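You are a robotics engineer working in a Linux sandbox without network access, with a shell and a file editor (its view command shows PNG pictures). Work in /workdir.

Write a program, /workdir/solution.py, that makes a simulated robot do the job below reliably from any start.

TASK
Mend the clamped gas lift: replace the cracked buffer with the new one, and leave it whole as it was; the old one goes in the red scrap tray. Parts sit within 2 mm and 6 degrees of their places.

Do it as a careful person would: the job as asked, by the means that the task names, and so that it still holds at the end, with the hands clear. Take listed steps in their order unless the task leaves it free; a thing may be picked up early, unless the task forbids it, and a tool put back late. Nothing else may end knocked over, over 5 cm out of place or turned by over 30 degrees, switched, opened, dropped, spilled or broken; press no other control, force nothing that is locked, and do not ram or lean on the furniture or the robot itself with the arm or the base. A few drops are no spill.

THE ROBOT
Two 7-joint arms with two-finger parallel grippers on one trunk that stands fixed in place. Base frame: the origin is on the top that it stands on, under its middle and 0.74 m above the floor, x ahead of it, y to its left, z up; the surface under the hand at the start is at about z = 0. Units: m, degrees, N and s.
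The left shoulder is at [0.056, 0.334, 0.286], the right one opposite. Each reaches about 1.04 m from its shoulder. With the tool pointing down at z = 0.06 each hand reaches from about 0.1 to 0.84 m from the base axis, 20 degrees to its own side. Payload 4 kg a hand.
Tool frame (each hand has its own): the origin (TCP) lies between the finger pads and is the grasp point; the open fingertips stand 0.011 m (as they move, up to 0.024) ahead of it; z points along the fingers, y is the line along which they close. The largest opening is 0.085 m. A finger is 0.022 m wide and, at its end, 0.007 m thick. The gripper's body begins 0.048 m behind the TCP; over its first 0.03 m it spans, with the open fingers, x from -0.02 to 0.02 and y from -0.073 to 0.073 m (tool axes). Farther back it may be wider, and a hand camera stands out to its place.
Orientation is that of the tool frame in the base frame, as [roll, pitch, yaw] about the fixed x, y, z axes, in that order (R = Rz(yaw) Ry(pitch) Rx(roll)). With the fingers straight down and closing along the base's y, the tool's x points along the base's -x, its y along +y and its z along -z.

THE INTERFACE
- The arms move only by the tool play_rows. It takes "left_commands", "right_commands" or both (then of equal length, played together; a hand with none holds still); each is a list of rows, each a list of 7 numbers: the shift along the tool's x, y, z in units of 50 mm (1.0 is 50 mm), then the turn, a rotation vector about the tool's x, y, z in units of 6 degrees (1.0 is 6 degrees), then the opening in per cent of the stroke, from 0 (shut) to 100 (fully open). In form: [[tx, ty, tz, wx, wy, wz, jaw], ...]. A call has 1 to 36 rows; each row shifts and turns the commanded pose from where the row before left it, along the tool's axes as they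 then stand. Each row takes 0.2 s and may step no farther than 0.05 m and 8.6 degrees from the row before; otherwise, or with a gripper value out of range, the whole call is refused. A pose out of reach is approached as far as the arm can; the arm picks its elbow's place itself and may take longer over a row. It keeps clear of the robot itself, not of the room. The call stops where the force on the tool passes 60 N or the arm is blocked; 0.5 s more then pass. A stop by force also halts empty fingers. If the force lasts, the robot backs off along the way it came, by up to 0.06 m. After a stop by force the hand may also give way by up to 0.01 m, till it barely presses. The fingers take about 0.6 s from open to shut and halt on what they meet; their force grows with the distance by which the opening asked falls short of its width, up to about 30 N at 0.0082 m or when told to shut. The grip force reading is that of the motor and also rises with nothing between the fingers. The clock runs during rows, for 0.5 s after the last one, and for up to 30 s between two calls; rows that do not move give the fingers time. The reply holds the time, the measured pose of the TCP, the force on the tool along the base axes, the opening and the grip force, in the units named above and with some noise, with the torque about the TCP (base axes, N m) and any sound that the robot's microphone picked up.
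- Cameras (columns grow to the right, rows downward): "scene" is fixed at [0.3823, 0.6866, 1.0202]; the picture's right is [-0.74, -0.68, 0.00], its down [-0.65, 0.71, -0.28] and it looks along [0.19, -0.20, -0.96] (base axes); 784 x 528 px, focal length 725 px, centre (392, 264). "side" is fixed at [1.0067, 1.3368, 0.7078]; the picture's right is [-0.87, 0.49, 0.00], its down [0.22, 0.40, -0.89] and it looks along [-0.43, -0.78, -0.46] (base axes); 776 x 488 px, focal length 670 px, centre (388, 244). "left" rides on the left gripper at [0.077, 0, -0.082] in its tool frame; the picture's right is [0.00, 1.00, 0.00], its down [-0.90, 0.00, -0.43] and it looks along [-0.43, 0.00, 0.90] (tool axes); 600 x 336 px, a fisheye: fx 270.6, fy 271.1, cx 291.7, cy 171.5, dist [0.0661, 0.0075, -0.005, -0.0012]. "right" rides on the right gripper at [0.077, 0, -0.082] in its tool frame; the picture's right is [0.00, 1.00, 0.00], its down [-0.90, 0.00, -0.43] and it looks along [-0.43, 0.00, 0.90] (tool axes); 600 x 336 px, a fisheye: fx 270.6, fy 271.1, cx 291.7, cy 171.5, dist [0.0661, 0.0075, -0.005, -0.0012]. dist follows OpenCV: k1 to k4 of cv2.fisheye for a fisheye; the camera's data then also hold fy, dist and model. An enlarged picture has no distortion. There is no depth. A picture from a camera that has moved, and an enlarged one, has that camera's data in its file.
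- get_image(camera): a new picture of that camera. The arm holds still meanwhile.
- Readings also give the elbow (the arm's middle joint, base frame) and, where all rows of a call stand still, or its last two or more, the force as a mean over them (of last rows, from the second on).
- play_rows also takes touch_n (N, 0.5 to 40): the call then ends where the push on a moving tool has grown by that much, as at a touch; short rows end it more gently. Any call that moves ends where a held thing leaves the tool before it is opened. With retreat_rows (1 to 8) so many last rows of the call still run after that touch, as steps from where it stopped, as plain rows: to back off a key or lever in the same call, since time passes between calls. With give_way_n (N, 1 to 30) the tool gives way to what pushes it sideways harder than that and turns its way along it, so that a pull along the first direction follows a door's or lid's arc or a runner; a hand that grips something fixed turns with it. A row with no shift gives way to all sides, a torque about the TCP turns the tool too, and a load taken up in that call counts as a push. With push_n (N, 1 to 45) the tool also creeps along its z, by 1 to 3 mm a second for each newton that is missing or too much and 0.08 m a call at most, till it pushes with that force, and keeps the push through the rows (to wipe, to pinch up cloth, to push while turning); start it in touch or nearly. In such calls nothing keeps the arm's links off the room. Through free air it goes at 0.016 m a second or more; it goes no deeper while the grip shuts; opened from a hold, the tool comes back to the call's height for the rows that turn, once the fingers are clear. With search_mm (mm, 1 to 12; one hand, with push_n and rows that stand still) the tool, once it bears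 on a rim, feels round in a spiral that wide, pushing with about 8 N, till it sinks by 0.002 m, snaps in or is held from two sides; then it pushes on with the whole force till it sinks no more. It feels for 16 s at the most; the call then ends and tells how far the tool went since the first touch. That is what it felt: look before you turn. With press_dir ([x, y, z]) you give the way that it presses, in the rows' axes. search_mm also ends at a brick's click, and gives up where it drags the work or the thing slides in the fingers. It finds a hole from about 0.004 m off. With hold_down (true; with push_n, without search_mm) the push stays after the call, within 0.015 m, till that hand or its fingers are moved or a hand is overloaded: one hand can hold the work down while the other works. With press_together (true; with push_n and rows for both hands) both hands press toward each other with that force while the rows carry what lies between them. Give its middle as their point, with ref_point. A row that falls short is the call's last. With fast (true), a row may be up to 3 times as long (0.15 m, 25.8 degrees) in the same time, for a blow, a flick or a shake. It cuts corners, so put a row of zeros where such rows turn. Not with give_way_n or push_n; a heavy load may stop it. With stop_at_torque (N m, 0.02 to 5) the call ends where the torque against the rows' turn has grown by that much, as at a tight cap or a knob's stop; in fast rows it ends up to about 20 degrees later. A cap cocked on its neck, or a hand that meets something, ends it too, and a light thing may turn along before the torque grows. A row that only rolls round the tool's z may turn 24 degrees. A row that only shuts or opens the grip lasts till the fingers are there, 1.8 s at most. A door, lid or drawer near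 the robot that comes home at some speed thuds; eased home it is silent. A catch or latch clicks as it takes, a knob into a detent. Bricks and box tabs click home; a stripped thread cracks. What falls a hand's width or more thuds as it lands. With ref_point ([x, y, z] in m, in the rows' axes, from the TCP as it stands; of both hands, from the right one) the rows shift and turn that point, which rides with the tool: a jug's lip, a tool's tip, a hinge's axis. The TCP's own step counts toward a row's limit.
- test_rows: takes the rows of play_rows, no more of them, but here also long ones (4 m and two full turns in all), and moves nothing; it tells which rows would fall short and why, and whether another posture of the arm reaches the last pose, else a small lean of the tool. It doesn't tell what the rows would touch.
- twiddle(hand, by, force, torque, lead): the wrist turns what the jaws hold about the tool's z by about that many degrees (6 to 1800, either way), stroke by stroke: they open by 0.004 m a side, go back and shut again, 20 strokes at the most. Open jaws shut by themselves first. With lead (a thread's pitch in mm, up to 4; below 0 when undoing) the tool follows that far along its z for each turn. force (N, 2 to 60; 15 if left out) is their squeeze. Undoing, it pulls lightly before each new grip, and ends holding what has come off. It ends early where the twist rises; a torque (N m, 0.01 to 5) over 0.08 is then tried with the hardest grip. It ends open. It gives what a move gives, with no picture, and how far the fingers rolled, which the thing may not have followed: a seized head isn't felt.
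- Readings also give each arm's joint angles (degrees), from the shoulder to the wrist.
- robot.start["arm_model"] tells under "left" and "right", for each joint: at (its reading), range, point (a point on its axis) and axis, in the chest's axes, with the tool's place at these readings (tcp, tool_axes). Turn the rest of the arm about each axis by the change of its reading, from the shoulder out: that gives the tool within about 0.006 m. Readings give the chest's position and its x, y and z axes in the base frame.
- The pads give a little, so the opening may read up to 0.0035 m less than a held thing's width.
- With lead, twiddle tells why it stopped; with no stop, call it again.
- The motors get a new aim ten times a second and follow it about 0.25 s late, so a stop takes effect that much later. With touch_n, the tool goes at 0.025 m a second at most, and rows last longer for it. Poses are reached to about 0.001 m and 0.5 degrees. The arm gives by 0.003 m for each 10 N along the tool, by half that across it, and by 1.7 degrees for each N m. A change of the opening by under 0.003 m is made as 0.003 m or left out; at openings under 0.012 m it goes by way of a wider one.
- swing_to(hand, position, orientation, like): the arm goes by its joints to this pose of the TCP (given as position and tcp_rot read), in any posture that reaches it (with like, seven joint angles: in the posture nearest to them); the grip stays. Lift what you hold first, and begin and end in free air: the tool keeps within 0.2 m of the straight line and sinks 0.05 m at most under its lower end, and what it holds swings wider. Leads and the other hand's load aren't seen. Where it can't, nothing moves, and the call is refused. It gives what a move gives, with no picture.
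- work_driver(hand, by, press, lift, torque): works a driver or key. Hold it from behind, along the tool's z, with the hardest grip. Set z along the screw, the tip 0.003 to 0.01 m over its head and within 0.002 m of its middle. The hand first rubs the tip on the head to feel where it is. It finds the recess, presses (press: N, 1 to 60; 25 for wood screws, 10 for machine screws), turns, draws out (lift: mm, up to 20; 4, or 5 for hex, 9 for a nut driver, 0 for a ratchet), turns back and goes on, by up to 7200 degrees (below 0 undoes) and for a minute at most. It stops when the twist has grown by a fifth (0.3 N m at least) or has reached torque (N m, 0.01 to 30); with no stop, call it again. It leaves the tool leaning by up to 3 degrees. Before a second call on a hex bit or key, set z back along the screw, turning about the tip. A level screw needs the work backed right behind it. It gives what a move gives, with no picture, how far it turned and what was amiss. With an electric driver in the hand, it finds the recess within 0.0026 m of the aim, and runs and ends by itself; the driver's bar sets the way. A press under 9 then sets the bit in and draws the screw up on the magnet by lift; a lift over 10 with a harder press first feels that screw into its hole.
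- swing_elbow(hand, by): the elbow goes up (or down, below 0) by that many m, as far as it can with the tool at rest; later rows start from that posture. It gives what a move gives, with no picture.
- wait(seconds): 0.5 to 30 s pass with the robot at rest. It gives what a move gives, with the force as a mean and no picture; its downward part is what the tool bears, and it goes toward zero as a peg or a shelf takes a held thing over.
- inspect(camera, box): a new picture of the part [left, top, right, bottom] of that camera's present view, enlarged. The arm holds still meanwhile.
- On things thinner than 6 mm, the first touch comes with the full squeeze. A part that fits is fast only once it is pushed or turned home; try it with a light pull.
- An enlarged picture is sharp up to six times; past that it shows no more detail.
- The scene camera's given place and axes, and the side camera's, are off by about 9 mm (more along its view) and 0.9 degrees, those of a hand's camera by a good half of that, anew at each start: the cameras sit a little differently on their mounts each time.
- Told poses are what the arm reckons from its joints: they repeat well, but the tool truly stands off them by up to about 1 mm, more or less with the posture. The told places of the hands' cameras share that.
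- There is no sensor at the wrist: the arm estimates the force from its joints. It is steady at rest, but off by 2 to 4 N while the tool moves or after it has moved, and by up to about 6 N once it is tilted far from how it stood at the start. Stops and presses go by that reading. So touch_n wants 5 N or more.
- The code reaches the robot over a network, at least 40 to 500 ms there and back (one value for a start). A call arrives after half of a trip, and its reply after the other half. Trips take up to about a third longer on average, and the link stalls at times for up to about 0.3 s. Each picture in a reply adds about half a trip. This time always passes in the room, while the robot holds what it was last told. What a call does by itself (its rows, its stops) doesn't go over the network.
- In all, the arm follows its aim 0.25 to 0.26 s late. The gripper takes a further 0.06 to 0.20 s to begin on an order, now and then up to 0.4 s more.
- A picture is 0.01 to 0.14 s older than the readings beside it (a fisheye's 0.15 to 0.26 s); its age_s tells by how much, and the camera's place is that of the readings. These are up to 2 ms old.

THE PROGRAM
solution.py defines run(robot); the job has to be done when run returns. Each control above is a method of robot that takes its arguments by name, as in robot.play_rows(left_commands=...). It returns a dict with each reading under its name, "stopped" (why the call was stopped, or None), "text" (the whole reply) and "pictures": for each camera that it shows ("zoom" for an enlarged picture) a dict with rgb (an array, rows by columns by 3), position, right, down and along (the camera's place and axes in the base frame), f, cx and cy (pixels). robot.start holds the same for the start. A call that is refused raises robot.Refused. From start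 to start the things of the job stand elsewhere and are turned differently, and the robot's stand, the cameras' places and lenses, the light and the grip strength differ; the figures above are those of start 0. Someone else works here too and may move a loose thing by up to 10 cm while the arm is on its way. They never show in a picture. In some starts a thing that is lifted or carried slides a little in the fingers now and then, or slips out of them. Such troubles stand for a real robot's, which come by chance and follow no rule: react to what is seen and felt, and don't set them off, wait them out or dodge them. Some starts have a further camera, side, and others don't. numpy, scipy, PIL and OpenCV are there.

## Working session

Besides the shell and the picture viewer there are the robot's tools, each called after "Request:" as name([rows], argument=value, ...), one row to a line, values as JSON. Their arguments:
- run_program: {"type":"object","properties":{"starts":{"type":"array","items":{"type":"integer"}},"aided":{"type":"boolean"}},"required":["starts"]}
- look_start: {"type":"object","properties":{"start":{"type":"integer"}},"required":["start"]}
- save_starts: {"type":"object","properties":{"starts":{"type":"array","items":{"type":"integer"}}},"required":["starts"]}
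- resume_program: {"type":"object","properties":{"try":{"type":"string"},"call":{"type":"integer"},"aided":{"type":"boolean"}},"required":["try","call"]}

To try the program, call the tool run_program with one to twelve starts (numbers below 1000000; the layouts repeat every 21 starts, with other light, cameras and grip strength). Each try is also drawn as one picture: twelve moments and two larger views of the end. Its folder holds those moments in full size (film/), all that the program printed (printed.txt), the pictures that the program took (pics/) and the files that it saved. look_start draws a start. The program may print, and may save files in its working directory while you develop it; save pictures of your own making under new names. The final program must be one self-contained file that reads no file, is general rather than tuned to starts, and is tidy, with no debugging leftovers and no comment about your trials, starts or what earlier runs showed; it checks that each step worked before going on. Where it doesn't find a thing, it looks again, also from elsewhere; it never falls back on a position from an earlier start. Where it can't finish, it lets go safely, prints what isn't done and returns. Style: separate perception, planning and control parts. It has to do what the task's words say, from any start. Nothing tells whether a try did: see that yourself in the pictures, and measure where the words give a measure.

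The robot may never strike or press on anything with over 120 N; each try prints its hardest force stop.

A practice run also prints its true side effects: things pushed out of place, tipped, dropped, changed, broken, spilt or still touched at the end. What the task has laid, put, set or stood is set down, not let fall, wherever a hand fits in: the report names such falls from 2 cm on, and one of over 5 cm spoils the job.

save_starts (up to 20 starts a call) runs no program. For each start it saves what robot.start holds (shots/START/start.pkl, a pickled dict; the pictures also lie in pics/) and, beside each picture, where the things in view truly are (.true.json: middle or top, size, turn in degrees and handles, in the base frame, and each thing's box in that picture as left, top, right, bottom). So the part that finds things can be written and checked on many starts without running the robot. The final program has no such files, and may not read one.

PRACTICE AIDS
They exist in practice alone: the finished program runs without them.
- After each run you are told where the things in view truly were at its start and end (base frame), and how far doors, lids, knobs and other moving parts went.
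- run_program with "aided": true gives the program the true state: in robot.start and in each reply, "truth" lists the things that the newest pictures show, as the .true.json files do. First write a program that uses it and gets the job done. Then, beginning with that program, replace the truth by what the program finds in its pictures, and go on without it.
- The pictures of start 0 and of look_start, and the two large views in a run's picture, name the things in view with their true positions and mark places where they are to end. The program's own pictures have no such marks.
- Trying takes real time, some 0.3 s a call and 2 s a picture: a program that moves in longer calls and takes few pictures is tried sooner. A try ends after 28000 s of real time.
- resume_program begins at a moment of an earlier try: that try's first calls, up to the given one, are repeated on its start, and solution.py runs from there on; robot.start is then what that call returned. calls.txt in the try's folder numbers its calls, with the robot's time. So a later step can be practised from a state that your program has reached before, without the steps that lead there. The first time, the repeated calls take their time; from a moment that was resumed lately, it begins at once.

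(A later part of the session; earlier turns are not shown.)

```bash
cd /workdir; cat dev/p5_job.py
```

```text
# =============================================================================
# The job
# =============================================================================

ATTEMPTS = 6
CAP_LEAN = 12.0  # the cap is set down with the hand this upright, and rocks onto its rim


class Job:
    """The steps of the repair, each of which checks its result."""

    def __init__(self, robot):
        self.robot = robot
        self.arm = Arm(robot)
        self.mount = Mount()
        self.parts = lift_parts()
        (self.cap, self.washer, self.sleeve, self.upper_race, self.cage, self.lower_race,
         self.old_buffer, self.new_buffer, self.laden_race, self.stray_cage) = self.parts
        self.lift = self.bench = self.tray = None
        self.held = self.grasp = None
        self.cap_is_fast = True

    # ---- looking ------------------------------------------------------------

    def close_look(self, solid, origin, margin, top=None):
        """An enlarged shot of where a solid is thought to be, or of its `top` m only."""
        bottom = origin[2] + (0 if top is None else max(0, solid.height - top))
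        radius = solid.radius + margin
        points = np.vstack([circle(origin, radius, bottom), circle(origin, radius, origin[2] + solid.height)])
        return self.arm.close_shot(self.mount, points)

    def tall_things(self):
        """Place, radius and height of what stands high on the bench."""
        things = [(self.lift, 0.026, CAP_TOP) if self.sleeve.on_rod else (self.lift, 0.015, ROD_TOP)]
        if self.sleeve.place is not None:
            things.append((self.sleeve.place, SLEEVE.radius + 0.002, SLEEVE.height + LADEN_RACE.height))
        return things

    def survey(self):
        """Take a wide shot and enter it in the map. Returns the view and the cells that it shows."""
        shot, bench = self.arm.wide_shot(), self.bench
        view = self.mount.view(shot)
        margin = 0.014 if self.held is None else self.held.solid.radius + 0.012
        seen = view.contains(view.project(bench.cells)) & self.mount.clear_sight(shot, bench.cells, margin)
        seen &= flat_distance(bench.cells, view.position) < 1.3 * view.position[2]
        hidden = [bench.shadow(view.position, *thing) for thing in self.tall_things()]
        if bench.tone is None:
            bench.learn_tone(view, seen & ~hidden[0])
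        bench.update(view, seen & ~np.any(hidden, axis=0))
        return view, seen & ~hidden[0]

    def obstacles(self, *but):
        """Points on all that the hand must keep clear of as it comes down, but for the given parts."""
        bench, walls = self.bench, []
        heights = bench.heights()
        if self.tray is not None:
            heights[self.tray.outside(bench.cells) < -0.010] = 0
        for place, radius, height in self.tall_things():
            heights[flat_distance(bench.cells, place) < radius] = height
            if all(flat_distance(place, part.place) > MM for part in but):
                walls += [circle(place, radius, bench.z + z) for z in np.arange(height, Bench.LOW, -0.01)]
        for part in but:
            heights[flat_distance(bench.cells, part.place) < part.solid.radius + 0.004] = 0
        return np.vstack([(bench.cells + heights[..., None] * UP)[heights > 0], *walls])

    def find_lift(self):
        """Find the lift in the room's pictures, then from close by with the hand's camera."""
        arm, shape = self.arm, outer_shape(self.parts[:3])
        pictures, home = self.robot.start["pictures"], np.array(self.robot.start["left_position"])
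        for turn in (0, 25, -20):
            if turn:
                aside = Rotation.from_euler("z", turn, degrees=True).apply(home - SHOULDER) + SHOULDER
                arm.go(aside, easy_yaw(aside), 0)
                pictures = {name: self.robot.get_image(camera=name)["pictures"][name] for name in ("left", "scene")}
            views = [View(pictures[name]) for name in ("left", "scene", "side") if name in pictures]
            for guess in [guess for view in views for guess in spot_lift(view)]:
                back = within_reach(at_height(guess - 0.03 * outward(guess), 0.25), 0, 0)
                arm.go(back, easy_yaw(guess), 0, FULL_OPENING, rest=2)
                for place in spot_lift(self.mount.view(arm.wide_shot())):
                    view = self.mount.view(self.close_look(shape, place, 0.02, top=0.05))
                    origin, score = fit_solid(view, shape, place, 0.015, 0.015)
                    if score > 0.8 * GOOD_FIT:
                        return view.point_at(view.project(origin + CAP_TOP * UP), CAP_TOP) * [1, 1, 0]
        raise Failure("the gas lift wasn't found")

    def gauge_lift(self):
        """Place the lift and the camera's mount exactly: by shots from four sides and a touch on the cap."""
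        arm, shape = self.arm, outer_shape(self.parts[:3])
        for _ in range(3):
            lift, shots = self.find_lift(), []
            for back, z, turn in ((0.04, 0.25, 0), (0, 0.212, 270), (0.03, 0.215, 270), (0, 0.212, 180),
                                  (0, 0.212, 90), (0, 0.212, 0)):
                tcp = within_reach(at_height(lift - back * outward(lift), z), 0, 0)
                arm.go(tcp, easy_yaw(lift) - turn, rest=2)
                shots.append(self.close_look(shape, lift, 0.014, top=0.04))
            mount, lift, misfit = calibrate(shots, shape, lift)
            if misfit < MM:
                break
        else:
            raise Failure("the pictures of the lift don't agree")
        arm.go(at_height(lift, TRAVEL), opening=0)
        lift[2] = arm.feel_height(CAP_TOP + SHUT_FINGERTIP) - SHUT_FINGERTIP - CAP_TOP
        self.mount = Mount(mount.offset - Mount.OFFSET - lift[2] * UP, mount.twist)
        self.lift = lift
        arm.rise(TRAVEL)

    def map_bench(self):
        """Map the bench from above and note where the tray and the new buffer are."""
        self.bench = Bench(self.lift)
        surveys = []
        for tcp, yaw in lookouts(self.lift)[2::-1]:
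            self.arm.go(tcp, yaw, 0, FULL_OPENING, rest=2)
            surveys.append(self.survey())
        tray, score = max((self.bench.find_tray(view, seen) for view, seen in surveys), key=lambda find: find[1])
        self.tray = tray if score > GOOD_MATCH else None
        finds = [find for view, seen in surveys for find in self.bench.find_part(view, seen, self.new_buffer)]
        self.new_buffer.place = max(finds, key=lambda find: find[1], default=(None,))[0]

    def search_poses(self, place):
        """Take the hand over a place and then over the whole bench, yielding a survey at each stop."""
        if place is not None:
            self.travel(place + 0.015 * outward(place), easy_yaw(place), self.upright_lean())
            yield self.survey()
        for tcp, yaw in lookouts(self.lift, place):
            self.arm.rise(TRAVEL)
            self.arm.go(tcp, yaw, 0, rest=2)
            yield self.survey()

    def find_tray(self):
        """Find the tray, and see it again from right above."""
        for _ in range(3):
            known = None if self.tray is None else self.tray.middle
            for view, seen in self.search_poses(known):
                tray, score = self.bench.find_tray(view, seen)
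                if score > 1.6 * GOOD_MATCH:
                    self.tray = tray
                    if known is not None and flat_distance(known, tray.middle) < 0.012:
                        return
                    break
        raise Failure("the scrap tray wasn't found")

    def floor_at(self, place):
        """The height of what a part would stand on there: the bench or the tray's floor."""
        in_tray = self.tray is not None and self.tray.outside(place) < 0
        return self.bench.z + (TRAY_FLOOR if in_tray else 0.0)

    def is_on_stand(self, part):
        return part.stand is not None and part.place[2] > self.floor_at(part.place) + 0.7 * part.stand.solid.height

    def likely_places(self, part, view, seen):
        """The places in a view that are worth a close look for the part, the likeliest first."""
        known = part.place
        if known is not None and flat_distance(known, self.arm.position) < 0.04:
            yield known
        others = [other for other in self.parts if other not in (part, part.stand) and other.place is not None]
        for level in part.levels:
            finds = []
            for place, score in self.bench.find_part(view, seen, part, level):
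                there = [other.solid for other in others if flat_distance(place, other.place) < 0.012]
                away = 0 if known is None else flat_distance(place, known)
                if part.solid not in there:
                    finds.append((score - 0.3 * len(there) - away, place))
            yield from [place for _, place in sorted(finds, key=lambda find: -find[0])[:3]]

    def locate(self, part):
        """Find a part that is off the rod, and end with the hand over it."""
        for _ in range(3):
            known = part.place
            for view, seen in self.search_poses(known):
                looks = (self.recognise(part, place) for place in self.likely_places(part, view, seen))
                place = next((origin for origin in looks if origin is not None), None)
                if place is not None:
                    break
            else:
                break
            part.place = place
            if self.is_on_stand(part):
                part.stand.place = at_height(place, self.floor_at(place))
            if flat_distance(place, self.arm.position) < 0.04:
                top = place[2] + part.solid.height - self.bench.z
                self.bench.bare |= self.bench.shadow(view.position, place, part.solid.radius + 0.003, top)
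                self.bench.mark(place, part.solid.radius + MM, bare=False)
                return place
        raise Missing(f"the {part.name} wasn't found")

    def recognise(self, part, place):
        """Where exactly the part stands, if it is what a close look at this place shows."""
        solid = part.solid
        view = self.mount.view(self.close_look(solid, place, 0.010, top=0.05))
        top = view.project(place + solid.height * UP)
        guesses = [view.point_at(top, self.bench.z + level + solid.height) for level in part.levels]
        guesses = [at_height(guess, self.floor_at(guess) + level) for guess, level in zip(guesses, part.levels)]
        origin, score = max((fit_solid(view, solid, guess, 0.009) for guess in guesses), key=lambda fit: fit[1])
        if score < 1.25 * GOOD_FIT:
            higher = view.point_at(top, guesses[0][2] + 0.01 + solid.height) - solid.height * UP
            raised = fit_solid(view, solid, higher, 0.012, 0.012)
            if raised[1] > score + 0.08 and raised[0][2] > guesses[0][2] + 1.5 * MM:
                origin, score = raised
        tone = np.median(view.tones_at(solid.top_face(origin)), axis=0) - self.bench.tone
        unlike = {other: np.linalg.norm((tone - other.tone) * [1, 1, 0.4]) for other in self.parts}
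        stayed = part.place is not None and np.linalg.norm(origin - part.place) < 0.005
        alike = unlike[part] < min(unlike.values()) + 0.15
        if score < GOOD_FIT or not (alike or stayed and score > 1.5 * GOOD_FIT):  # glare can hide the colour
            return None
        if solid in (RACE, LADEN_RACE) and 0.8 * fit_solid(view, CAGE, origin + MM * UP, 3 * MM, 3 * MM)[1] > score:
            if part is self.laden_race:
                self.stray_cage.place = origin
                raise Missing(f"the {self.cage.name} has left the {self.lower_race.name}")
            return None
        return origin

    def confirm(self, part):
        """Look from close by that a part is still where it was found; returns its exact place."""
        origin = self.recognise(part, part.place)
        if origin is None or abs(origin[2] - part.place[2]) > 0.008:
            raise Setback(f"the {part.name} isn't where it was")
        return origin

    def fits_on_seats(self, *parts):
        """Look from where the hand is, and score how well each part shows on the rod, where it belongs."""
        view = self.mount.view(self.close_look(parts[0].solid, self.seat_of(parts[0]), 0.008, top=0.04))
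        fits = [fit_solid(view, part.solid, self.seat_of(part), 1.5 * MM) for part in parts]
        play = 1.6 * MM if parts[0].solid in (RACE, CAGE, LADEN_RACE) else 2.6 * MM
        return [score if flat_distance(origin, self.lift) < play else 0.0 for origin, score in fits]

    def uppermost(self, *parts):
        """The one of these parts that shows best on its seat, if any does. A slanting look tells heights apart."""
        self.travel(self.lift - 0.05 * outward(self.lift), easy_yaw(self.lift), 0, FULL_OPENING)
        scores = self.fits_on_seats(*parts)
        return parts[np.argmax(scores)] if max(scores) > SEATED_FIT else None

    def is_on_seat(self, part):
        return self.uppermost(part) is part

    def check_grasp(self):
        """Look how the held part lies in the fingers now; tells whether that could be made out."""
        arm, part = self.arm, self.held
        origin = arm.position + arm.axes @ self.grasp.origin
        shot = self.close_look(part.solid, origin, 0.012)
        grasp, score = fit_grasp(self.mount, shot, part, self.grasp, arm.width)
        if score > GOOD_FIT:
            self.grasp = grasp.limited(0.7 * part.lean - 2, 40)
        return score > GOOD_FIT

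    # ---- moving -------------------------------------------------------------

    def seat_of(self, part):
        loose = CAP_TRAVEL if part is self.cap and not self.cap_is_fast else 0
        return self.lift + (part.seat + loose) * UP

    def upright_lean(self):
        return 0 if self.held is None else self.grasp.lean

    def travel_height(self):
        """The TCP's height at which the hand and its load pass over the lift, even if the load slides down."""
        if self.held is None:
            return TRAVEL
        clearance = 0.030 if self.held is self.sleeve else 0.014
        return max(TRAVEL, self.grasp.tcp_for(self.lift + (ROD_TOP + clearance) * UP, 0)[2])

    def travel(self, place, yaw, lean, opening=None):
        """Rise and go over a place."""
        z = self.travel_height()
        self.arm.rise(z)
        self.arm.go(within_reach(at_height(place, z), yaw, lean), yaw, lean, opening, rest=2)

    def close_on(self, part, grasp):
        """Close the fingers and make sure that it is the part which they hold."""
        arm = self.arm
        holds = arm.loaded or arm.grip(part.width, part.squeeze)
        if not holds or (not part.soft and arm.width < 0.895 * part.width):
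            arm.release(part.opening)
            raise Setback(f"the fingers didn't close on the {part.name}")
        self.held, self.grasp = part, grasp

    def let_go(self):
        self.arm.release(self.held.opening)
        self.held = self.grasp = None

    def take_off(self, part):
        """Grip the topmost part and draw it off the rod, making sure that the one under a race stays."""
< truncated lines 282-349 >
...        if room > 0:
                    self.hover(top, yaw)
                    return self.set_down(self.confirm(stand) + stand.solid.height * UP)
        self.park_on_bench()

    def park_on_bench(self):
        """Stand the held part on a bare place of the bench."""
        part = self.held
        keep_from = [thing[0] for thing in self.tall_things()]
        if part is self.sleeve:
            places = [other.place for other in self.parts] + [self.tray and self.tray.middle]
            keep_from += [place for place in places if place is not None]
        place = None
        for _ in range(4):
            obstacles = self.obstacles()
            if place is not None:
                room = self.bench.distance_from(~self.bench.bare)[flat_distance(self.bench.cells, place) < MM]
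                _, yaw, left = plan_hand(obstacles, place, [self.grasp], part.opening)
                if left > 0.002 and room.min() > part.solid.radius + 0.004:
                    self.hover(place, yaw)
                    return self.set_down(place)
            place, yaw = plan_parking(self.bench, obstacles, part, self.grasp, keep_from,
                                      self.arm.reply["right_position"])
            if part is not self.sleeve:
                self.travel(place + 0.015 * outward(place), yaw, self.grasp.lean)
                self.survey()
        raise Setback(f"no place stays free for the {part.name}")

    def scrap(self):
        """Stand the held part in the tray and see that it is there."""
        part = self.held
        self.find_tray()
        place = self.tray.middle + TRAY_FLOOR * UP
        _, yaw, _ = plan_hand(self.obstacles(), place, [self.grasp], part.opening)
        if yaw is None:
            raise Failure("the scrap tray is out of reach")
        self.hover(place, yaw)
        self.set_down(place)
        if not self.is_in_tray(part):
            raise Setback(f"the {part.name} isn't in the tray")

    def is_in_tray(self, part):
        self.find_tray()
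        view = self.mount.view(self.close_look(part.solid, self.tray.middle, 0.05))
        origin, score = fit_solid(view, part.solid, self.tray.middle + TRAY_FLOOR * UP, 0.03)
        return score > 0.8 * GOOD_FIT and self.tray.outside(origin) < -0.012

    def drag_clear(self, part):
        """Drag a ring that lies askew or hemmed in onto free bench; tells whether there was room for that."""
        arm, place = self.arm, at_height(part.place, self.floor_at(part.place))
        plan = plan_drag(self.obstacles(part), place)
        if plan is None:
            return False
        start, end, yaw, opening = plan
        self.travel(start, yaw, 0, opening)
        arm.go(start + 0.04 * UP)
        if arm.lower(start[2] - 3 * MM, step=0.005, touch_n=8) < 0.016:
            arm.move(at_height(end, arm.aim[2]), step=0.005, push_n=8)
            part.place, part.barred_yaws = place + end - start, ()
        return True

    def plan_fetch(self, part, pinch):
        """The grasp and yaw with which to pick a part up, and the obstacles there.

        Where room is short, the fingers may feel their way past low things, and the sleeve is moved.
        """
        grasps = [planned_grasp(part, pinch, lean) for lean in np.arange(part.lean, 40, 12)]
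        everything = self.obstacles(part, part.stand) if self.is_on_stand(part) else self.obstacles(part)
        for obstacles in (everything, everything[~self.bench.lies_beyond(everything)]):
            grasp, yaw, _ = plan_hand(obstacles, part.place, grasps, part.opening, part.barred_yaws)
            if grasp is not None and fits(tall(obstacles), part, part.place, grasp, yaw):
                return grasp, yaw, obstacles
        if part is not self.sleeve and not self.sleeve.on_rod and flat_distance(part.place, self.sleeve.place) < 0.12:
            self.shift(self.sleeve, self.park_on_bench)
        elif not (part.thin and self.drag_clear(part)):
            raise Failure(f"the hand can't get at the {part.name}")
        raise Setback(f"the hand had no room at the {part.name}")

    def fetch(self, part):
        """Find a part that is off the rod and pick it up."""
        arm, place = self.arm, self.locate(part)
        propped = self.is_on_stand(part)
        flat = part.thin and place[2] < self.floor_at(place) + 0.006
        pinch = 0.0 if flat else STAND_PINCH if part.thin else part.pinch
        grasp, yaw, obstacles = self.plan_fetch(part, pinch)
        above = part.solid.height - pinch + 0.028
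        self.travel(grasp.tcp_for(place, yaw), yaw, grasp.lean, part.opening)
        arm.go(grasp.tcp_for(place, yaw) + above * UP, rest=2)
        try:
            origin = self.confirm(part)
            arm.go(grasp.tcp_for(origin, yaw) + (above - 0.005) * UP)
            self.reach_round(part, origin, grasp, yaw, flat)
        except Setback:
            if part.thin and not propped:
                self.drag_clear(part)
            raise
        if flat and arm.width > 0.96 * part.width:  # held at its widest, a low ring has too little hold
            for other in (yaw - 22, yaw + 22):
                if fits(tall(obstacles), part, origin, grasp, other):
                    self.let_go()
                    arm.rise(arm.position[2] + 0.026)
                    arm.go(grasp.tcp_for(origin, other) + 0.026 * UP, other)
                    self.reach_round(part, origin, grasp, other, flat)
                    break
        part.place, part.barred_yaws = None, ()
        if not propped:
            self.bench.mark(origin, part.solid.radius + 0.004, bare=True)
        arm.rise(arm.aim[2] + 0.02, step=0.006)

    def reach_round(self, part, origin, grasp, yaw, flat):
        """Lower the open fingers round a part, onto the bench if it lies flat there, and close them."""
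        arm, tcp = self.arm, grasp.tcp_for(origin, yaw)
        arm.lower(tcp[2] - (5 * MM if flat else 0), step=0.005, touch_n=16)
        if arm.position[2] > tcp[2] + (MM if flat else 3 * MM - STAND_PINCH * part.thin):
            part.barred_yaws += (yaw,)
            raise Setback(f"the fingers don't get down round the {part.name}")
        for _ in range(4 if part.thin else 0):
            if arm.grip(part.width, part.squeeze) or arm.width < part.width:
                break
            arm.release(part.opening)  # it lies on something wider
            arm.go(at_height(arm.aim, arm.position[2] + 1.7 * MM))
        self.close_on(part, Grasp(arm.axes.T @ (origin - arm.position) * [1, 0, 1], grasp.lean))

    def put_on(self):
        """Thread the held part on the rod and lower it to its seat; where it catches, try a little aside."""
        arm, part, yaw = self.arm, self.held, easy_yaw(self.lift)
        for aside in np.array([(0, 0, 0), (0.8, 0, 0), (-0.8, 0, 0), (0, 0.8, 0), (0, -0.8, 0)]) * MM:
            self.travel(self.grasp.tcp_for(self.lift, yaw), yaw, self.grasp.lean)
            if not self.check_grasp() or abs(np.radians(self.grasp.slant)) * part.solid.height > MM:
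                raise Setback(f"the {part.name} doesn't lie as it should in the fingers")
            tcp = self.grasp.tcp_for(self.lift, yaw) + facing(yaw) @ aside
            arm.go(at_height(tcp, arm.aim[2]), lean=self.grasp.lean)
            arm.settle(tcp + (ROD_TOP + 2.5 * MM) * UP, [0.6 * MM, 0.6 * MM, 1.5 * MM])
            probe = 3.2 * MM if part.thin else 5 * MM
            if all(arm.get_past(tcp[2] + ledge, probe) for ledge in part.ledges):
                seat = tcp[2] + self.seat_of(part)[2] - self.lift[2]
                arm.lower(seat - 1.8 * MM, step=0.005, touch_n=22)
                if -2 * MM < arm.position[2] - seat < 2 * MM + self.grasp.overhang(part):
                    part.on_rod = True
                    self.let_go()
                    arm.rise(TRAVEL, step=0.015)
                    if self.is_on_seat(part):
                        return
                    raise Setback(f"the {part.name} isn't on its seat")
            arm.rise(self.travel_height(), step=0.006)
        raise Setback(f"the {part.name} doesn't go on the rod")

    def press_cap(self):
        """Press the cap with the shut fingertips until it clicks, and feel that it is home."""
        arm = self.arm
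        home = self.lift[2] + CAP_TOP + SHUT_FINGERTIP
        for _ in range(3):
            self.travel(self.lift, easy_yaw(self.lift), 0, opening=0)
            loose = arm.feel_height(home + CAP_TRAVEL)
            clicked = False
            while not clicked and arm.push < 47 and arm.aim[2] > home - 0.05:
                arm.lower(arm.aim[2] - 0.004, step=0.002)
                clicked = arm.heard("snap", "click") or arm.position[2] < loose - 0.7 * CAP_TRAVEL
            arm.rise(TRAVEL, step=0.01)
            if arm.feel_height(home) < home + (0.7 if clicked else 0.35) * CAP_TRAVEL:
                self.cap_is_fast = True
                arm.rise(TRAVEL)
                return
        raise Failure("the cap doesn't click home")

    # ---- steps --------------------------------------------------------------

    def recover(self, part):
        """After a setback: free the hand and find out whether the part is on the rod."""
        arm = self.arm
        if self.held is not None and not arm.loaded:
            part.place = None if part.on_rod else at_height(arm.position, self.lift[2])
            self.let_go()
        if self.held is not None and part.on_rod:
            self.let_go()
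        arm.rise(self.travel_height(), step=0.015)
        arm.regain_posture()
        if self.held is not None:
            self.park()
        elif part.place is None or flat_distance(part.place, self.lift) < 0.04:
            part.on_rod = self.is_on_seat(part)
            part.place = None if part.on_rod else self.lift

    def persevere(self, part, attempt_step):
        """Try a step again and again, with the hand freed in between."""
        setback = None
        for attempt in range(ATTEMPTS):
            try:
                if setback is not None:
                    self.recover(part)
                return attempt_step(attempt)
            except Setback as error:
                setback = error
        raise Failure(f"{part.name}: {setback}")

    def shift(self, part, put_away, may_stay=False):
        """Take a part off the rod, or from where it lies unless it may stay there, and put it away."""
        def attempt_step(attempt):
            if part.on_rod and part is self.cap:
                self.pull_cap(attempt)
            elif part.on_rod:
                self.take_off(part)
            elif may_stay:
                return self.locate(part)
            else:
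                self.fetch(part)
            put_away()
            self.arm.rise(TRAVEL)
            self.arm.regain_posture()

        self.persevere(part, attempt_step)

    def remove(self, part):
        """Take a part off the rod. One that is dropped may as well stay where it lies."""
        self.shift(part, self.park, may_stay=True)

    def refit(self, part):
        def attempt_step(_):
            if not part.on_rod:
                self.fetch(part)
                self.put_on()

        self.persevere(part, attempt_step)

    def find_bearing(self, buffer):
        """Look which of the lower race and the cage lie on this buffer, and return that as one part."""
        ways = (self.laden_race, self.lower_race, self.stray_cage)
        top = self.uppermost(*ways, buffer)
        if top is None:
            raise Failure("something lies askew on the rod")
        for part in ways:
            part.on_rod = part is top
        return None if top is buffer else top

    def remove_bearing(self):
        """Take off the lower race with the cage on it, and after a fall whichever of them is left."""
        try:
            self.remove(self.laden_race)
        except Missing:
            self.laden_race.place = None
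            left = self.find_bearing(self.old_buffer)
            if left is not None:
                self.shift(left, self.park_on_bench)

    def refit_bearing(self):
        """Fit the lower race and the cage: as one, or singly if they have come apart."""
        with suppress(Missing):
            self.refit(self.laden_race)
        self.laden_race.place = None
        if self.find_bearing(self.new_buffer) is self.laden_race:
            return
        if not self.lower_race.on_rod:
            self.shift(self.stray_cage, self.park_on_bench)  # it may lie on the race or in its way
            self.refit(self.lower_race)
        self.cage.on_rod, self.cage.place, self.stray_cage.place = False, self.stray_cage.place, None
        self.refit(self.cage)

    def free_new_buffer(self):
        """Move the washer from the new buffer, or from wherever it lies, onto the cracked one."""
        def put_away():
            self.washer.stand = self.old_buffer
            self.park()

        self.shift(self.washer, put_away)

    def check_scrap(self):
        if not self.is_in_tray(self.old_buffer):
            self.shift(self.old_buffer, self.scrap)

    def steps(self):
        """The steps in their order: name, method and arguments."""
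        upper_parts = [self.cap, self.washer, self.sleeve, self.upper_race]
        return [
            ("find the lift", self.gauge_lift),
            ("survey the bench", self.map_bench),
            *[(f"take off the {part.name}", self.remove, part) for part in upper_parts],
            ("take off the cage and the lower race", self.remove_bearing),
            ("put the cracked buffer in the scrap tray", self.shift, self.old_buffer, self.scrap),
            ("take the washer off the new buffer", self.free_new_buffer),
            ("fit the new buffer", self.refit, self.new_buffer),
            ("fit the lower race and the cage", self.refit_bearing),
            *[(f"fit the {part.name}", self.refit, part) for part in upper_parts[::-1]],
            ("press the cap home", self.press_cap),
            ("check the scrap tray", self.check_scrap),
        ]

    def withdraw(self):
        """Put down what is still held and take the hand away from the work."""
        arm = self.arm
        if self.held is not None:
            self.recover(self.held)
        arm.rise(TRAVEL)
        if self.lift is not None:
            tcp, yaw = lookouts(self.lift)[2]
            arm.go(tcp, yaw, 0, FULL_OPENING)


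def run(robot):
    job = Job(robot)
    steps = job.steps()
    try:
        while steps:
            _, method, *arguments = steps[0]
            method(*arguments)
            steps.pop(0)
        print("The buffer is replaced, the lift is whole and the old buffer is in the scrap tray.")
    except (Failure, robot.Refused) as failure:
        print(f"Stopped: {failure}. Not done: {'; '.join(step[0] for step in steps)}.")
    try:
        job.withdraw()
    except (Failure, robot.Refused) as failure:
        print(f"The hand could not be withdrawn: {failure}.")
```

```bash
cd /workdir; sed -n 278,352p dev/p5_job.py
```

```text
        self.held = self.grasp = None

    def take_off(self, part):
        """Grip the topmost part and draw it off the rod, making sure that the one under a race stays."""
        arm, yaw = self.arm, easy_yaw(self.lift)
        grasp = planned_grasp(part, part.pinch, part.lean)
        tcp = grasp.tcp_for(self.seat_of(part), yaw)
        self.travel(tcp, yaw, grasp.lean, part.opening)
        arm.settle(tcp, [1.2 * MM, 1.2 * MM, 0.7 * MM])
        self.close_on(part, grasp)
        below = {self.upper_race: self.cage, self.laden_race: self.old_buffer}.get(part)
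        if below is not None:
            arm.rise(tcp[2] + ROD_TOP - 0.003 - part.seat, step=0.006)
            if self.fits_on_seats(below)[0] < SEATED_FIT:
                arm.lower(tcp[2] + MM)
                part.pinch = self.lower_race.pinch
                raise Setback(f"the {below.name} comes along with the {part.name}")
        arm.rise(self.travel_height(), step=0.006)
        part.on_rod = False

    def pull_cap(self, attempt):
        """Pull the cap off. The hand leans out and the elbow goes aside, where the arm is strongest."""
        arm, heading = self.arm, bearing(self.lift)
        grasp, yaw = planned_grasp(self.cap, 0.0007, 38 if attempt else 30), heading - 36
        tcp = grasp.tcp_for(self.lift + self.cap.seat * UP, yaw)
        self.travel(tcp, yaw, grasp.lean, self.cap.opening)
        arm.swing(tcp, yaw, grasp.lean, [-42 - heading, 60, -75, 82, 55, 50, -165])
        arm.settle(tcp, [1.2 * MM, 1.2 * MM, 0.7 * MM])
        self.close_on(self.cap, grasp)
        arm.move(arm.aim + 0.045 * UP, step=0.002)
        if arm.position[2] < tcp[2] + 0.02:
            arm.move(arm.position)
            self.let_go()
            raise Setback("the cap doesn't come off")
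        self.cap.on_rod = self.cap_is_fast = False
        self.grasp = grasp.limited(0, CAP_LEAN)
        arm.go(arm.aim, lean=CAP_LEAN)
        arm.regain_posture()

    def hover(self, place, yaw):
        """Take the held part to just above a place, and look how it lies in the fingers."""
        arm, part = self.arm, self.held
        self.travel(self.grasp.tcp_for(place, yaw), yaw, self.grasp.lean)
        arm.go(self.grasp.tcp_for(place, yaw) + (0.036 + self.grasp.overhang(part)) * UP, rest=2)
        self.check_grasp()
        if abs(self.grasp.lean - arm.lean) > 10:
            raise Setback(f"the {part.name} has turned in the fingers")

    def set_down(self, place):
        """Lower the held part on the place below until it rests, or the fingertips do, and let go."""
        arm, part, grasp = self.arm, self.held, self.grasp
        tcp = grasp.tcp_for(place, arm.yaw)
        rest = max(tcp[2], self.floor_at(place) + grasp.finger_depth(part))
        arm.go(tcp + (0.026 + grasp.overhang(part)) * UP, lean=grasp.lean)
        for depth in (2 * MM,) if part.thin else (2 * MM, 5 * MM, 8 * MM):
            if arm.lower(rest - depth, step=0.005, touch_n=14) > MM:
                break
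        if arm.position[2] > tcp[2] + grasp.overhang(part) + 0.007:
            raise Setback(f"something is in the way under the {part.name}")
        part.place = place
        self.let_go()
        self.bench.mark(place, part.solid.radius + MM, bare=False)
        arm.rise(rest + 0.03, step=0.015)

    def park(self):
        """Rest the held part on its stand if it has one and there is room, else on the bench."""
        part, stand = self.held, self.held.stand
        if stand is not None:
            with suppress(Missing):
                top = self.locate(stand) + stand.solid.height * UP
                _, yaw, room = plan_hand(self.obstacles(stand), top, [self.grasp], part.opening)
                if room > 0:
                    self.hover(top, yaw)
                    return self.set_down(self.confirm(stand) + stand.solid.height * UP)
        self.park_on_bench()
```

Request:
resume_program(try="071_start2", call=90, aided=true)

```text
start 2: the program ran to its end; ended at 244 s after 62 calls; force stops 0; side effects: none; picture: runs/072_start2/film.png
truly, at the start (base frame, m): new buffer middle [0.615, 0.541, 0.008], turned 100.0 degrees; outer sleeve middle [0.708, 0.508, 0.094], turned -135.0 degrees; copper washer middle [0.708, 0.508, 0.153], turned -135.0 degrees; retaining cap middle [0.708, 0.508, 0.163], turned -135.0 degrees; scrap tray top [0.505, 0.464, 0.004], turned 50.0 degrees; red scrap tray middle [0.505, 0.464, 0.013], turned 50.0 degrees
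truly, at the end (base frame, m): new buffer middle [0.615, 0.541, 0.008], turned 100.0 degrees; bearing race middle [0.708, 0.508, 0.133], turned -130.0 degrees; ball cage middle [0.708, 0.508, 0.137], turned -130.0 degrees; bearing race middle [0.655, 0.532, 0.002], turned 95.0 degrees; outer sleeve middle [0.424, 0.29, 0.058], turned -157.0 degrees; copper washer middle [0.706, 0.446, 0.006], turned -114.0 degrees; retaining cap middle [0.597, 0.417, 0.007], turned -135.0 degrees; cracked buffer middle [0.708, 0.508, 0.123], turned -130.0 degrees; scrap tray top [0.505, 0.464, 0.004], turned 50.0 degrees; leaflet middle [0.688, 0.262, 0.133], turned -132.0 degrees; red scrap tray middle [0.505, 0.464, 0.013], turned 50.0 degrees
```

```bash
cd /workdir; cat runs/072_start2/printed.txt | cut -c1-220 | tail -60
```

```text
[4] grip lower race with the ball cage w 24.8 ask 20.8 g 23.6 z 150.8 settle [-0.2 -0.3 -0.3]/2
[6]   seat cracked buffer False [-0.9  0.5] 0.12;
-4.5 0.0248 [('cracked', [708.0, 508.0, 151.0], 0)]
[8]   seated dz [0.1 0.3 0.7] F [0.7, 0.0, -0.1]
[16] grip lower race with the ball cage w 24.8 ask 20.8 g 19.9 z 152.0 settle [-0.1 -0.4  0.3]/4
[18]   seat cracked buffer ok [0.  0.3] 0.46;
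-2.5 0.0248 [('cracked', [708.0, 508.0, 123.0], 0)]
[20]   seated dz [-0.3  0.3  0.8] F [2.0, 1.1, -0.5]
[26] grip lower race with the ball cage w 24.8 ask 20.8 g 20.3 z 151.2 settle [-0.2 -0.  -0.6]/2
[28]   seat cracked buffer False [-0.9  0.7] 0.13;
-4.5 0.0248 [('cracked', [708.0, 508.0, 151.0], 0)]
[30]   seated dz [0.5 0.4 0.9] F [1.2, -0.7, -0.3]
[36] grip lower race with the ball cage w 24.8 ask 20.8 g 20.7 z 150.6 settle [-0.4  0.4 -0.4]/2
[38]   seat cracked buffer False [-1.2  0.6] 0.12;
-4.5 0.0248 [('cracked', [708.0, 508.0, 152.0], 0)]
[40]   seated dz [ 0.  -0.3  0.9] F [0.4, -1.0, -0.6]
[46] grip lower race with the ball cage w 24.5 ask 20.8 g 20.7 z 151.8 settle [-0.4  0.2 -0.2]/2
[48]   seat cracked buffer ok [0.1 0.1] 0.45;
-3.5 0.0245 [('cracked', [708.0, 508.0, 123.0], 0)]
[50]   seated dz [0.  0.1 1.1] F [0.9, -0.6, 1.0]
[56] grip lower race with the ball cage w 24.5 ask 20.8 g 20.8 z 151.1 settle [-0.5  0.8 -0. ]/2
[58]   seat cracked buffer False [-0.8  0.5] 0.12;
-3.5 0.0245 [('cracked', [708.0, 508.0, 151.0], 0)]
[60]   seated dz [0.2 0.  1. ] F [1.4, -0.4, 1.1]
calls 61 pics 6 cpu 1 real 146
                                                                                                                                                                                                                            
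```

```bash
cd /workdir; cat dev/p1_model.py
```

```text
"""Mend the clamped gas lift with the left arm.

The lift is taken apart from the top. The cap and the sleeve are stood on free
places of the bench; the thin rings are rested on narrower parts, where the
fingers can reach well round them. The cracked buffer goes into the scrap tray
and the new one onto the rod, the other parts follow in reverse order, and the
cap is pressed home. All places are found in pictures, and each part is looked
for afresh before it is picked up. Lengths are in m and angles in degrees.
"""
from contextlib import suppress
from dataclasses import dataclass
from itertools import product

import cv2
import numpy as np
from scipy.optimize import least_squares
from scipy.spatial.transform import Rotation

MM = 0.001
UP = np.array([0.0, 0.0, 1.0])


class Failure(Exception):
    """A step can't be finished."""


class Setback(Failure):
    """A step went wrong in a way that a new attempt may mend."""


class Missing(Failure):
    """A part is nowhere to be seen."""


# =============================================================================
# Model: the shapes of the hand and of the parts
# =============================================================================

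SHOULDER = np.array([0.056, 0.334, 0.286])
UPPER_ARM, FOREARM, WRIST_TO_TCP = 0.421, 0.314, 0.31
FULL_OPENING = 0.085
SHUT_FINGERTIP = 0.0232


def facing(yaw, lean=0.0):
    """Tool axes with the fingers down, their tips leaning towards `yaw`, the camera behind."""
    turn = Rotation.from_euler("yz", [-lean, yaw], degrees=True)
    return turn.as_matrix() @ np.diag([-1.0, 1.0, -1.0])


def fingertip(opening):
    """How far the fingertips stand ahead of the TCP at this opening."""
    return np.sqrt(0.0575 ** 2 - (opening / 2 - 0.0055) ** 2) - 0.033


def hand_boxes(opening):
    """The hand as boxes in the tool frame: x from, x to, |y| from, |y| to, foremost z."""
    half = opening / 2
    return np.array([
        [-0.011, 0.011, half, half + 0.010, fingertip(opening)],  # fingertips
        [-0.012, 0.012, 0.0, half + 0.017, 0.002],                # pads
        [-0.020, 0.020, 0.0, half + 0.036, -0.016],               # knuckles
        [-0.020, 0.020, 0.0, 0.073, -0.045],                      # body
        [-0.080, 0.040, 0.0, 0.045, -0.050],                      # palm and cable box
        [0.040, 0.105, 0.0, 0.035, -0.060],                       # camera
    ])


def flat_distance(a, b):
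    """Distance seen from above."""
    return np.linalg.norm(np.asarray(a)[..., :2] - np.asarray(b)[:2], axis=-1)


def at_height(point, z):
    return np.array([point[0], point[1], z])


def circle(centre, radius, z, count=24):
    angle = np.linspace(0, 2 * np.pi, count, endpoint=False)
    return at_height(centre, z) + radius * np.column_stack([np.cos(angle), np.sin(angle), 0 * angle])


class Solid:
    """A body of revolution about z, from anticlockwise (radius, height) outlines in mm."""

    GRAIN = 0.1 * MM

    def __init__(self, *outlines):
        self.outlines = [np.array(outline, float) * MM for outline in outlines]
        self.radius, self.height = np.vstack(self.outlines).max(axis=0)
        section = np.zeros((int(self.height / self.GRAIN) + 5, int(self.radius / self.GRAIN) + 5), np.uint8)
        for outline in self.outlines:
            cv2.fillPoly(section, [np.round(outline / self.GRAIN + [0, 2]).astype(np.int32)], 1)
        self.section = cv2.erode(section, np.ones((3, 3), np.uint8)).astype(bool)

    def top_face(self, origin):
        """Points that show the colour of its top."""
        radius = np.clip(0.0099, 0.79 * self.radius, 0.9 * self.radius)  # clear of the cage's balls
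        return circle(origin, radius, origin[2] + 0.95 * self.height)

    def edges(self, eye, spacing):
        """Points on the creases and contours that show from `eye`, and their tangents."""
        pieces = []
        for outline in self.outlines:
            sides = np.roll(outline, -1, axis=0) - outline
            normals = sides[:, ::-1] * [1, -1] / np.linalg.norm(sides, axis=1)[:, None]
            for i, (radius, z) in enumerate(outline):
                if radius == 0:
                    continue
                points = circle((0, 0), radius, z, max(16, int(2 * np.pi * radius / spacing)))
                outward = points * [1, 1, 0] / radius
                sight = np.column_stack([outward @ eye - radius, np.full(len(points), eye[2] - z)])
                before, after = sight @ normals[i - 1] > 0, sight @ normals[i] > 0
                crease = normals[i - 1] @ normals[i] < 0.8
                shows = before | after if crease else before != after
                pieces.append((points[shows], np.cross(UP, outward[shows])))
                if sides[i, 0] == 0 and sides[i, 1] > 4 * MM and np.hypot(*eye[:2]) > 1.2 * radius:
                    pieces += self._flanks(radius, z, z + sides[i, 1], eye, spacing)
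        points, tangents = (np.vstack(column) for column in zip(*pieces))
        shows = ~self._hides(points, eye)
        return points[shows], tangents[shows]

    @staticmethod
    def _flanks(radius, bottom, top, eye, spacing):
        heights = np.arange(bottom, top, spacing)[:, None]
        spread = np.arccos(radius / np.hypot(*eye[:2]))
        angles = np.arctan2(eye[1], eye[0]) + np.array([-spread, spread])
        return [([radius * np.cos(a), radius * np.sin(a), 0] + heights * UP, np.tile(UP, (len(heights), 1)))
                for a in angles]

    def _hides(self, points, eye):
        sight = (eye - points) / np.linalg.norm(eye - points, axis=1)[:, None]
        path = points[:, None] + sight[:, None] * np.geomspace(0.3 * MM, 0.12, 60)[:, None]
        rows = np.clip(path[..., 2] / self.GRAIN + 2.5, 0, self.section.shape[0] - 1)
        columns = np.minimum(np.hypot(path[..., 0], path[..., 1]) / self.GRAIN + 0.5, self.section.shape[1] - 1)
        return self.section[rows.astype(int), columns.astype(int)].any(axis=1)


def ring(inner, outer, bottom, top, bevel, inner_bevel):
    """Outline of a ring with bevelled edges."""
    return [(inner + inner_bevel, bottom), (outer - bevel, bottom), (outer, bottom + bevel),
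            (outer, top - bevel), (outer - bevel, top), (inner + inner_bevel, top),
            (inner, top - inner_bevel), (inner, bottom + inner_bevel)]


CAP = Solid([(0, 0), (8.5, 0), (9, 0.5), (9, 10.4), (8.75, 10.8), (9, 10.8), (9, 12.5), (8.6, 13.3), (7.7, 13.9),
             (5.5, 14.8), (0, 14.8)])
WASHER = Solid(ring(4.4, 14, 0, 2.5, 0.4, 0.4))
SLEEVE = Solid([(15, 0), (24.3, 0), (25, 0.7), (25, 108.8), (9, 108.8), (9, 114.2), (8.3, 114.9),
                (5.1, 114.9), (4.4, 114.2), (4.4, 105), (15, 105)])
RACE = Solid(ring(4.35, 12.55, 0, 3.1, 0.5, 0.4))
CAGE = Solid(ring(4.4, 11.05, 1.0, 4.2, 0.5, 0.3))
LADEN_RACE = Solid(ring(4.35, 12.55, 0, 3.1, 0.5, 0.4), ring(4.4, 11.05, 4.1, 7.3, 0.5, 0.3))
BUFFER = Solid(ring(5.5, 12.05, 0, 15.3, 0.6, 0.9))

# Heights above the bench on the clamped lift.
ROD_TOP = 0.163
CAP_TOP = 0.1701
CAP_TRAVEL = 0.0015  # a cap that isn't pressed home stands this much higher

STAND_PINCH = -0.005  # on its stand, a ring is taken with the fingertips this far past it

TRAY_SIZE = (0.12, 0.09)
TRAY_RIM = 0.025
TRAY_FLOOR = 0.004
TRAY_TONE = (1.05, -0.15, -0.8)


@dataclass(eq=False)
class Part:
    """A part of the lift: what it is like, how it is held and where it is."""

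    name: str
    solid: Solid
    tone: tuple                   # its colour against the bench's, see `tones`
    seat: float                   # height of its underside on the lift
    pinch: float                  # height of the fingertips over its underside
    ledges: tuple = (ROD_TOP,)    # heights at which its underside can catch on the way down
    lean: float = 0.0             # lean of the hand that takes it
    soft: bool = False            # it squashes in the grip
    stand: "Part" = None          # a narrower part to rest it on, so that the fingers reach well round it
    on_rod: bool = True
    place: np.ndarray = None      # where it last stood when off the rod
    barred_yaws: tuple = ()       # yaws at which the fingers didn't get down round it there

    @property
    def width(self):
        return 2 * self.solid.radius

    @property
    def thin(self):
        return self.solid.height < 0.008

    @property
    def levels(self):
        """The heights above the bench at which it may stand."""
        return [0.0] if self.stand is None else [0.0, self.stand.solid.height]

    @property
    def opening(self):
        """Opening with which the fingers come down round it."""
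        return self.width + (0.020 if self.solid is SLEEVE else 0.010)

    @property
    def squeeze(self):
        """Opening with which it is held. A hard grip would squirt a thin part out."""
        return 0.83 * self.width if self.thin else 0.0


def lift_parts():
    """The parts of the lift from the top down, the new buffer, and two more ways to meet the ball cage.

    The cage tends to cling to the lower race, so the two are handled as one while they stay together.
    """
    steel, brass = (0.2, -0.28, 0.0), (0.38, -1.05, -0.35)
    cap = Part("cap", CAP, (1.1, -0.26, -0.95), 0.1553, 0.004)
    sleeve = Part("sleeve", SLEEVE, (0.17, -0.2, -1.25), 0.0367, 0.083, (ROD_TOP, 0.142, 0.115, 0.058), lean=15.0)
    new_buffer = Part("new buffer", BUFFER, (0.3, -1.33, 0.05), 0.115, 0.004, (ROD_TOP, 0.1307),
                      soft=True, on_rod=False)
    return [
        cap,
        Part("copper washer", WASHER, (0.7, -0.75, -0.5), 0.1517, -0.004, stand=new_buffer),
        sleeve,
        Part("upper race", RACE, steel, 0.1389, -0.0035, stand=cap),
        Part("ball cage", CAGE, brass, 0.1338, 0.0006, stand=sleeve),
        Part("lower race", RACE, steel, 0.1307, -0.0025, stand=sleeve),
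        Part("cracked buffer", BUFFER, (0.38, -0.33, -0.75), 0.115, 0.004),
        new_buffer,
        Part("lower race with the ball cage", LADEN_RACE, brass, 0.1307, -0.0045, stand=sleeve),
        Part("ball cage without its race", CAGE, brass, 0.1307, 0.0006, stand=sleeve, on_rod=False),
    ]


def outer_shape(parts):
    """The given parts as one solid, each on its seat."""
    return Solid(*[(outline + [0, part.seat]) / MM for part in parts for outline in part.solid.outlines])


@dataclass
class Tray:
    """Where the scrap tray stands."""

    middle: np.ndarray
    turn: float

    def outside(self, points):
        """How far points lie outside its rim, seen from above; negative within it."""
        cosine, sine = np.cos(np.radians(self.turn)), np.sin(np.radians(self.turn))
        local = (points[..., :2] - self.middle[:2]) @ np.array([[cosine, -sine], [sine, cosine]])
        return (np.abs(local) - np.array(TRAY_SIZE) / 2).max(axis=-1)


@dataclass
class Grasp:
    """How a part lies in the fingers."""

    origin: np.ndarray  # the middle of its underside, in the tool frame
    lean: float         # lean of the hand with which it is carried and put down
    slant: float = 0.0  # how much more the hand would have to lean for the part to be upright

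    def tcp_for(self, place, yaw):
        """Where the TCP is when the part stands at `place`."""
        return place - facing(yaw, self.lean) @ self.origin

    def finger_depth(self, part):
        """How far the lowest corner of the fingertips is below the TCP."""
        return -(facing(0, self.lean) @ [0.011 * np.sign(self.lean), 0, fingertip(part.width)])[2]

    def overhang(self, part):
        """How far the fingertips reach down past the part's underside."""
        return max(self.finger_depth(part) - self.tcp_for(np.zeros(3), 0)[2], 0.0)

    def limited(self, least, most):
        """The same hold with the hand's lean kept within these limits."""
        lean = float(np.clip(self.lean, least, most))
        return Grasp(self.origin, lean, self.slant + self.lean - lean)


def planned_grasp(part, pinch, lean):
    """The grasp on a part's axis with the lowest corner of the fingertips `pinch` over its underside."""
    axes = facing(0, lean)
    slope = np.tan(np.radians(lean))
    corner = np.array([0.011, 0.0, fingertip(part.width)])
    ahead = min(max(0.011 - 0.02 * slope, 0.003), 0.25 * part.solid.height / max(slope, 1e-3))
    return Grasp(corner + axes.T @ [ahead, 0.0, -pinch], lean)
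```

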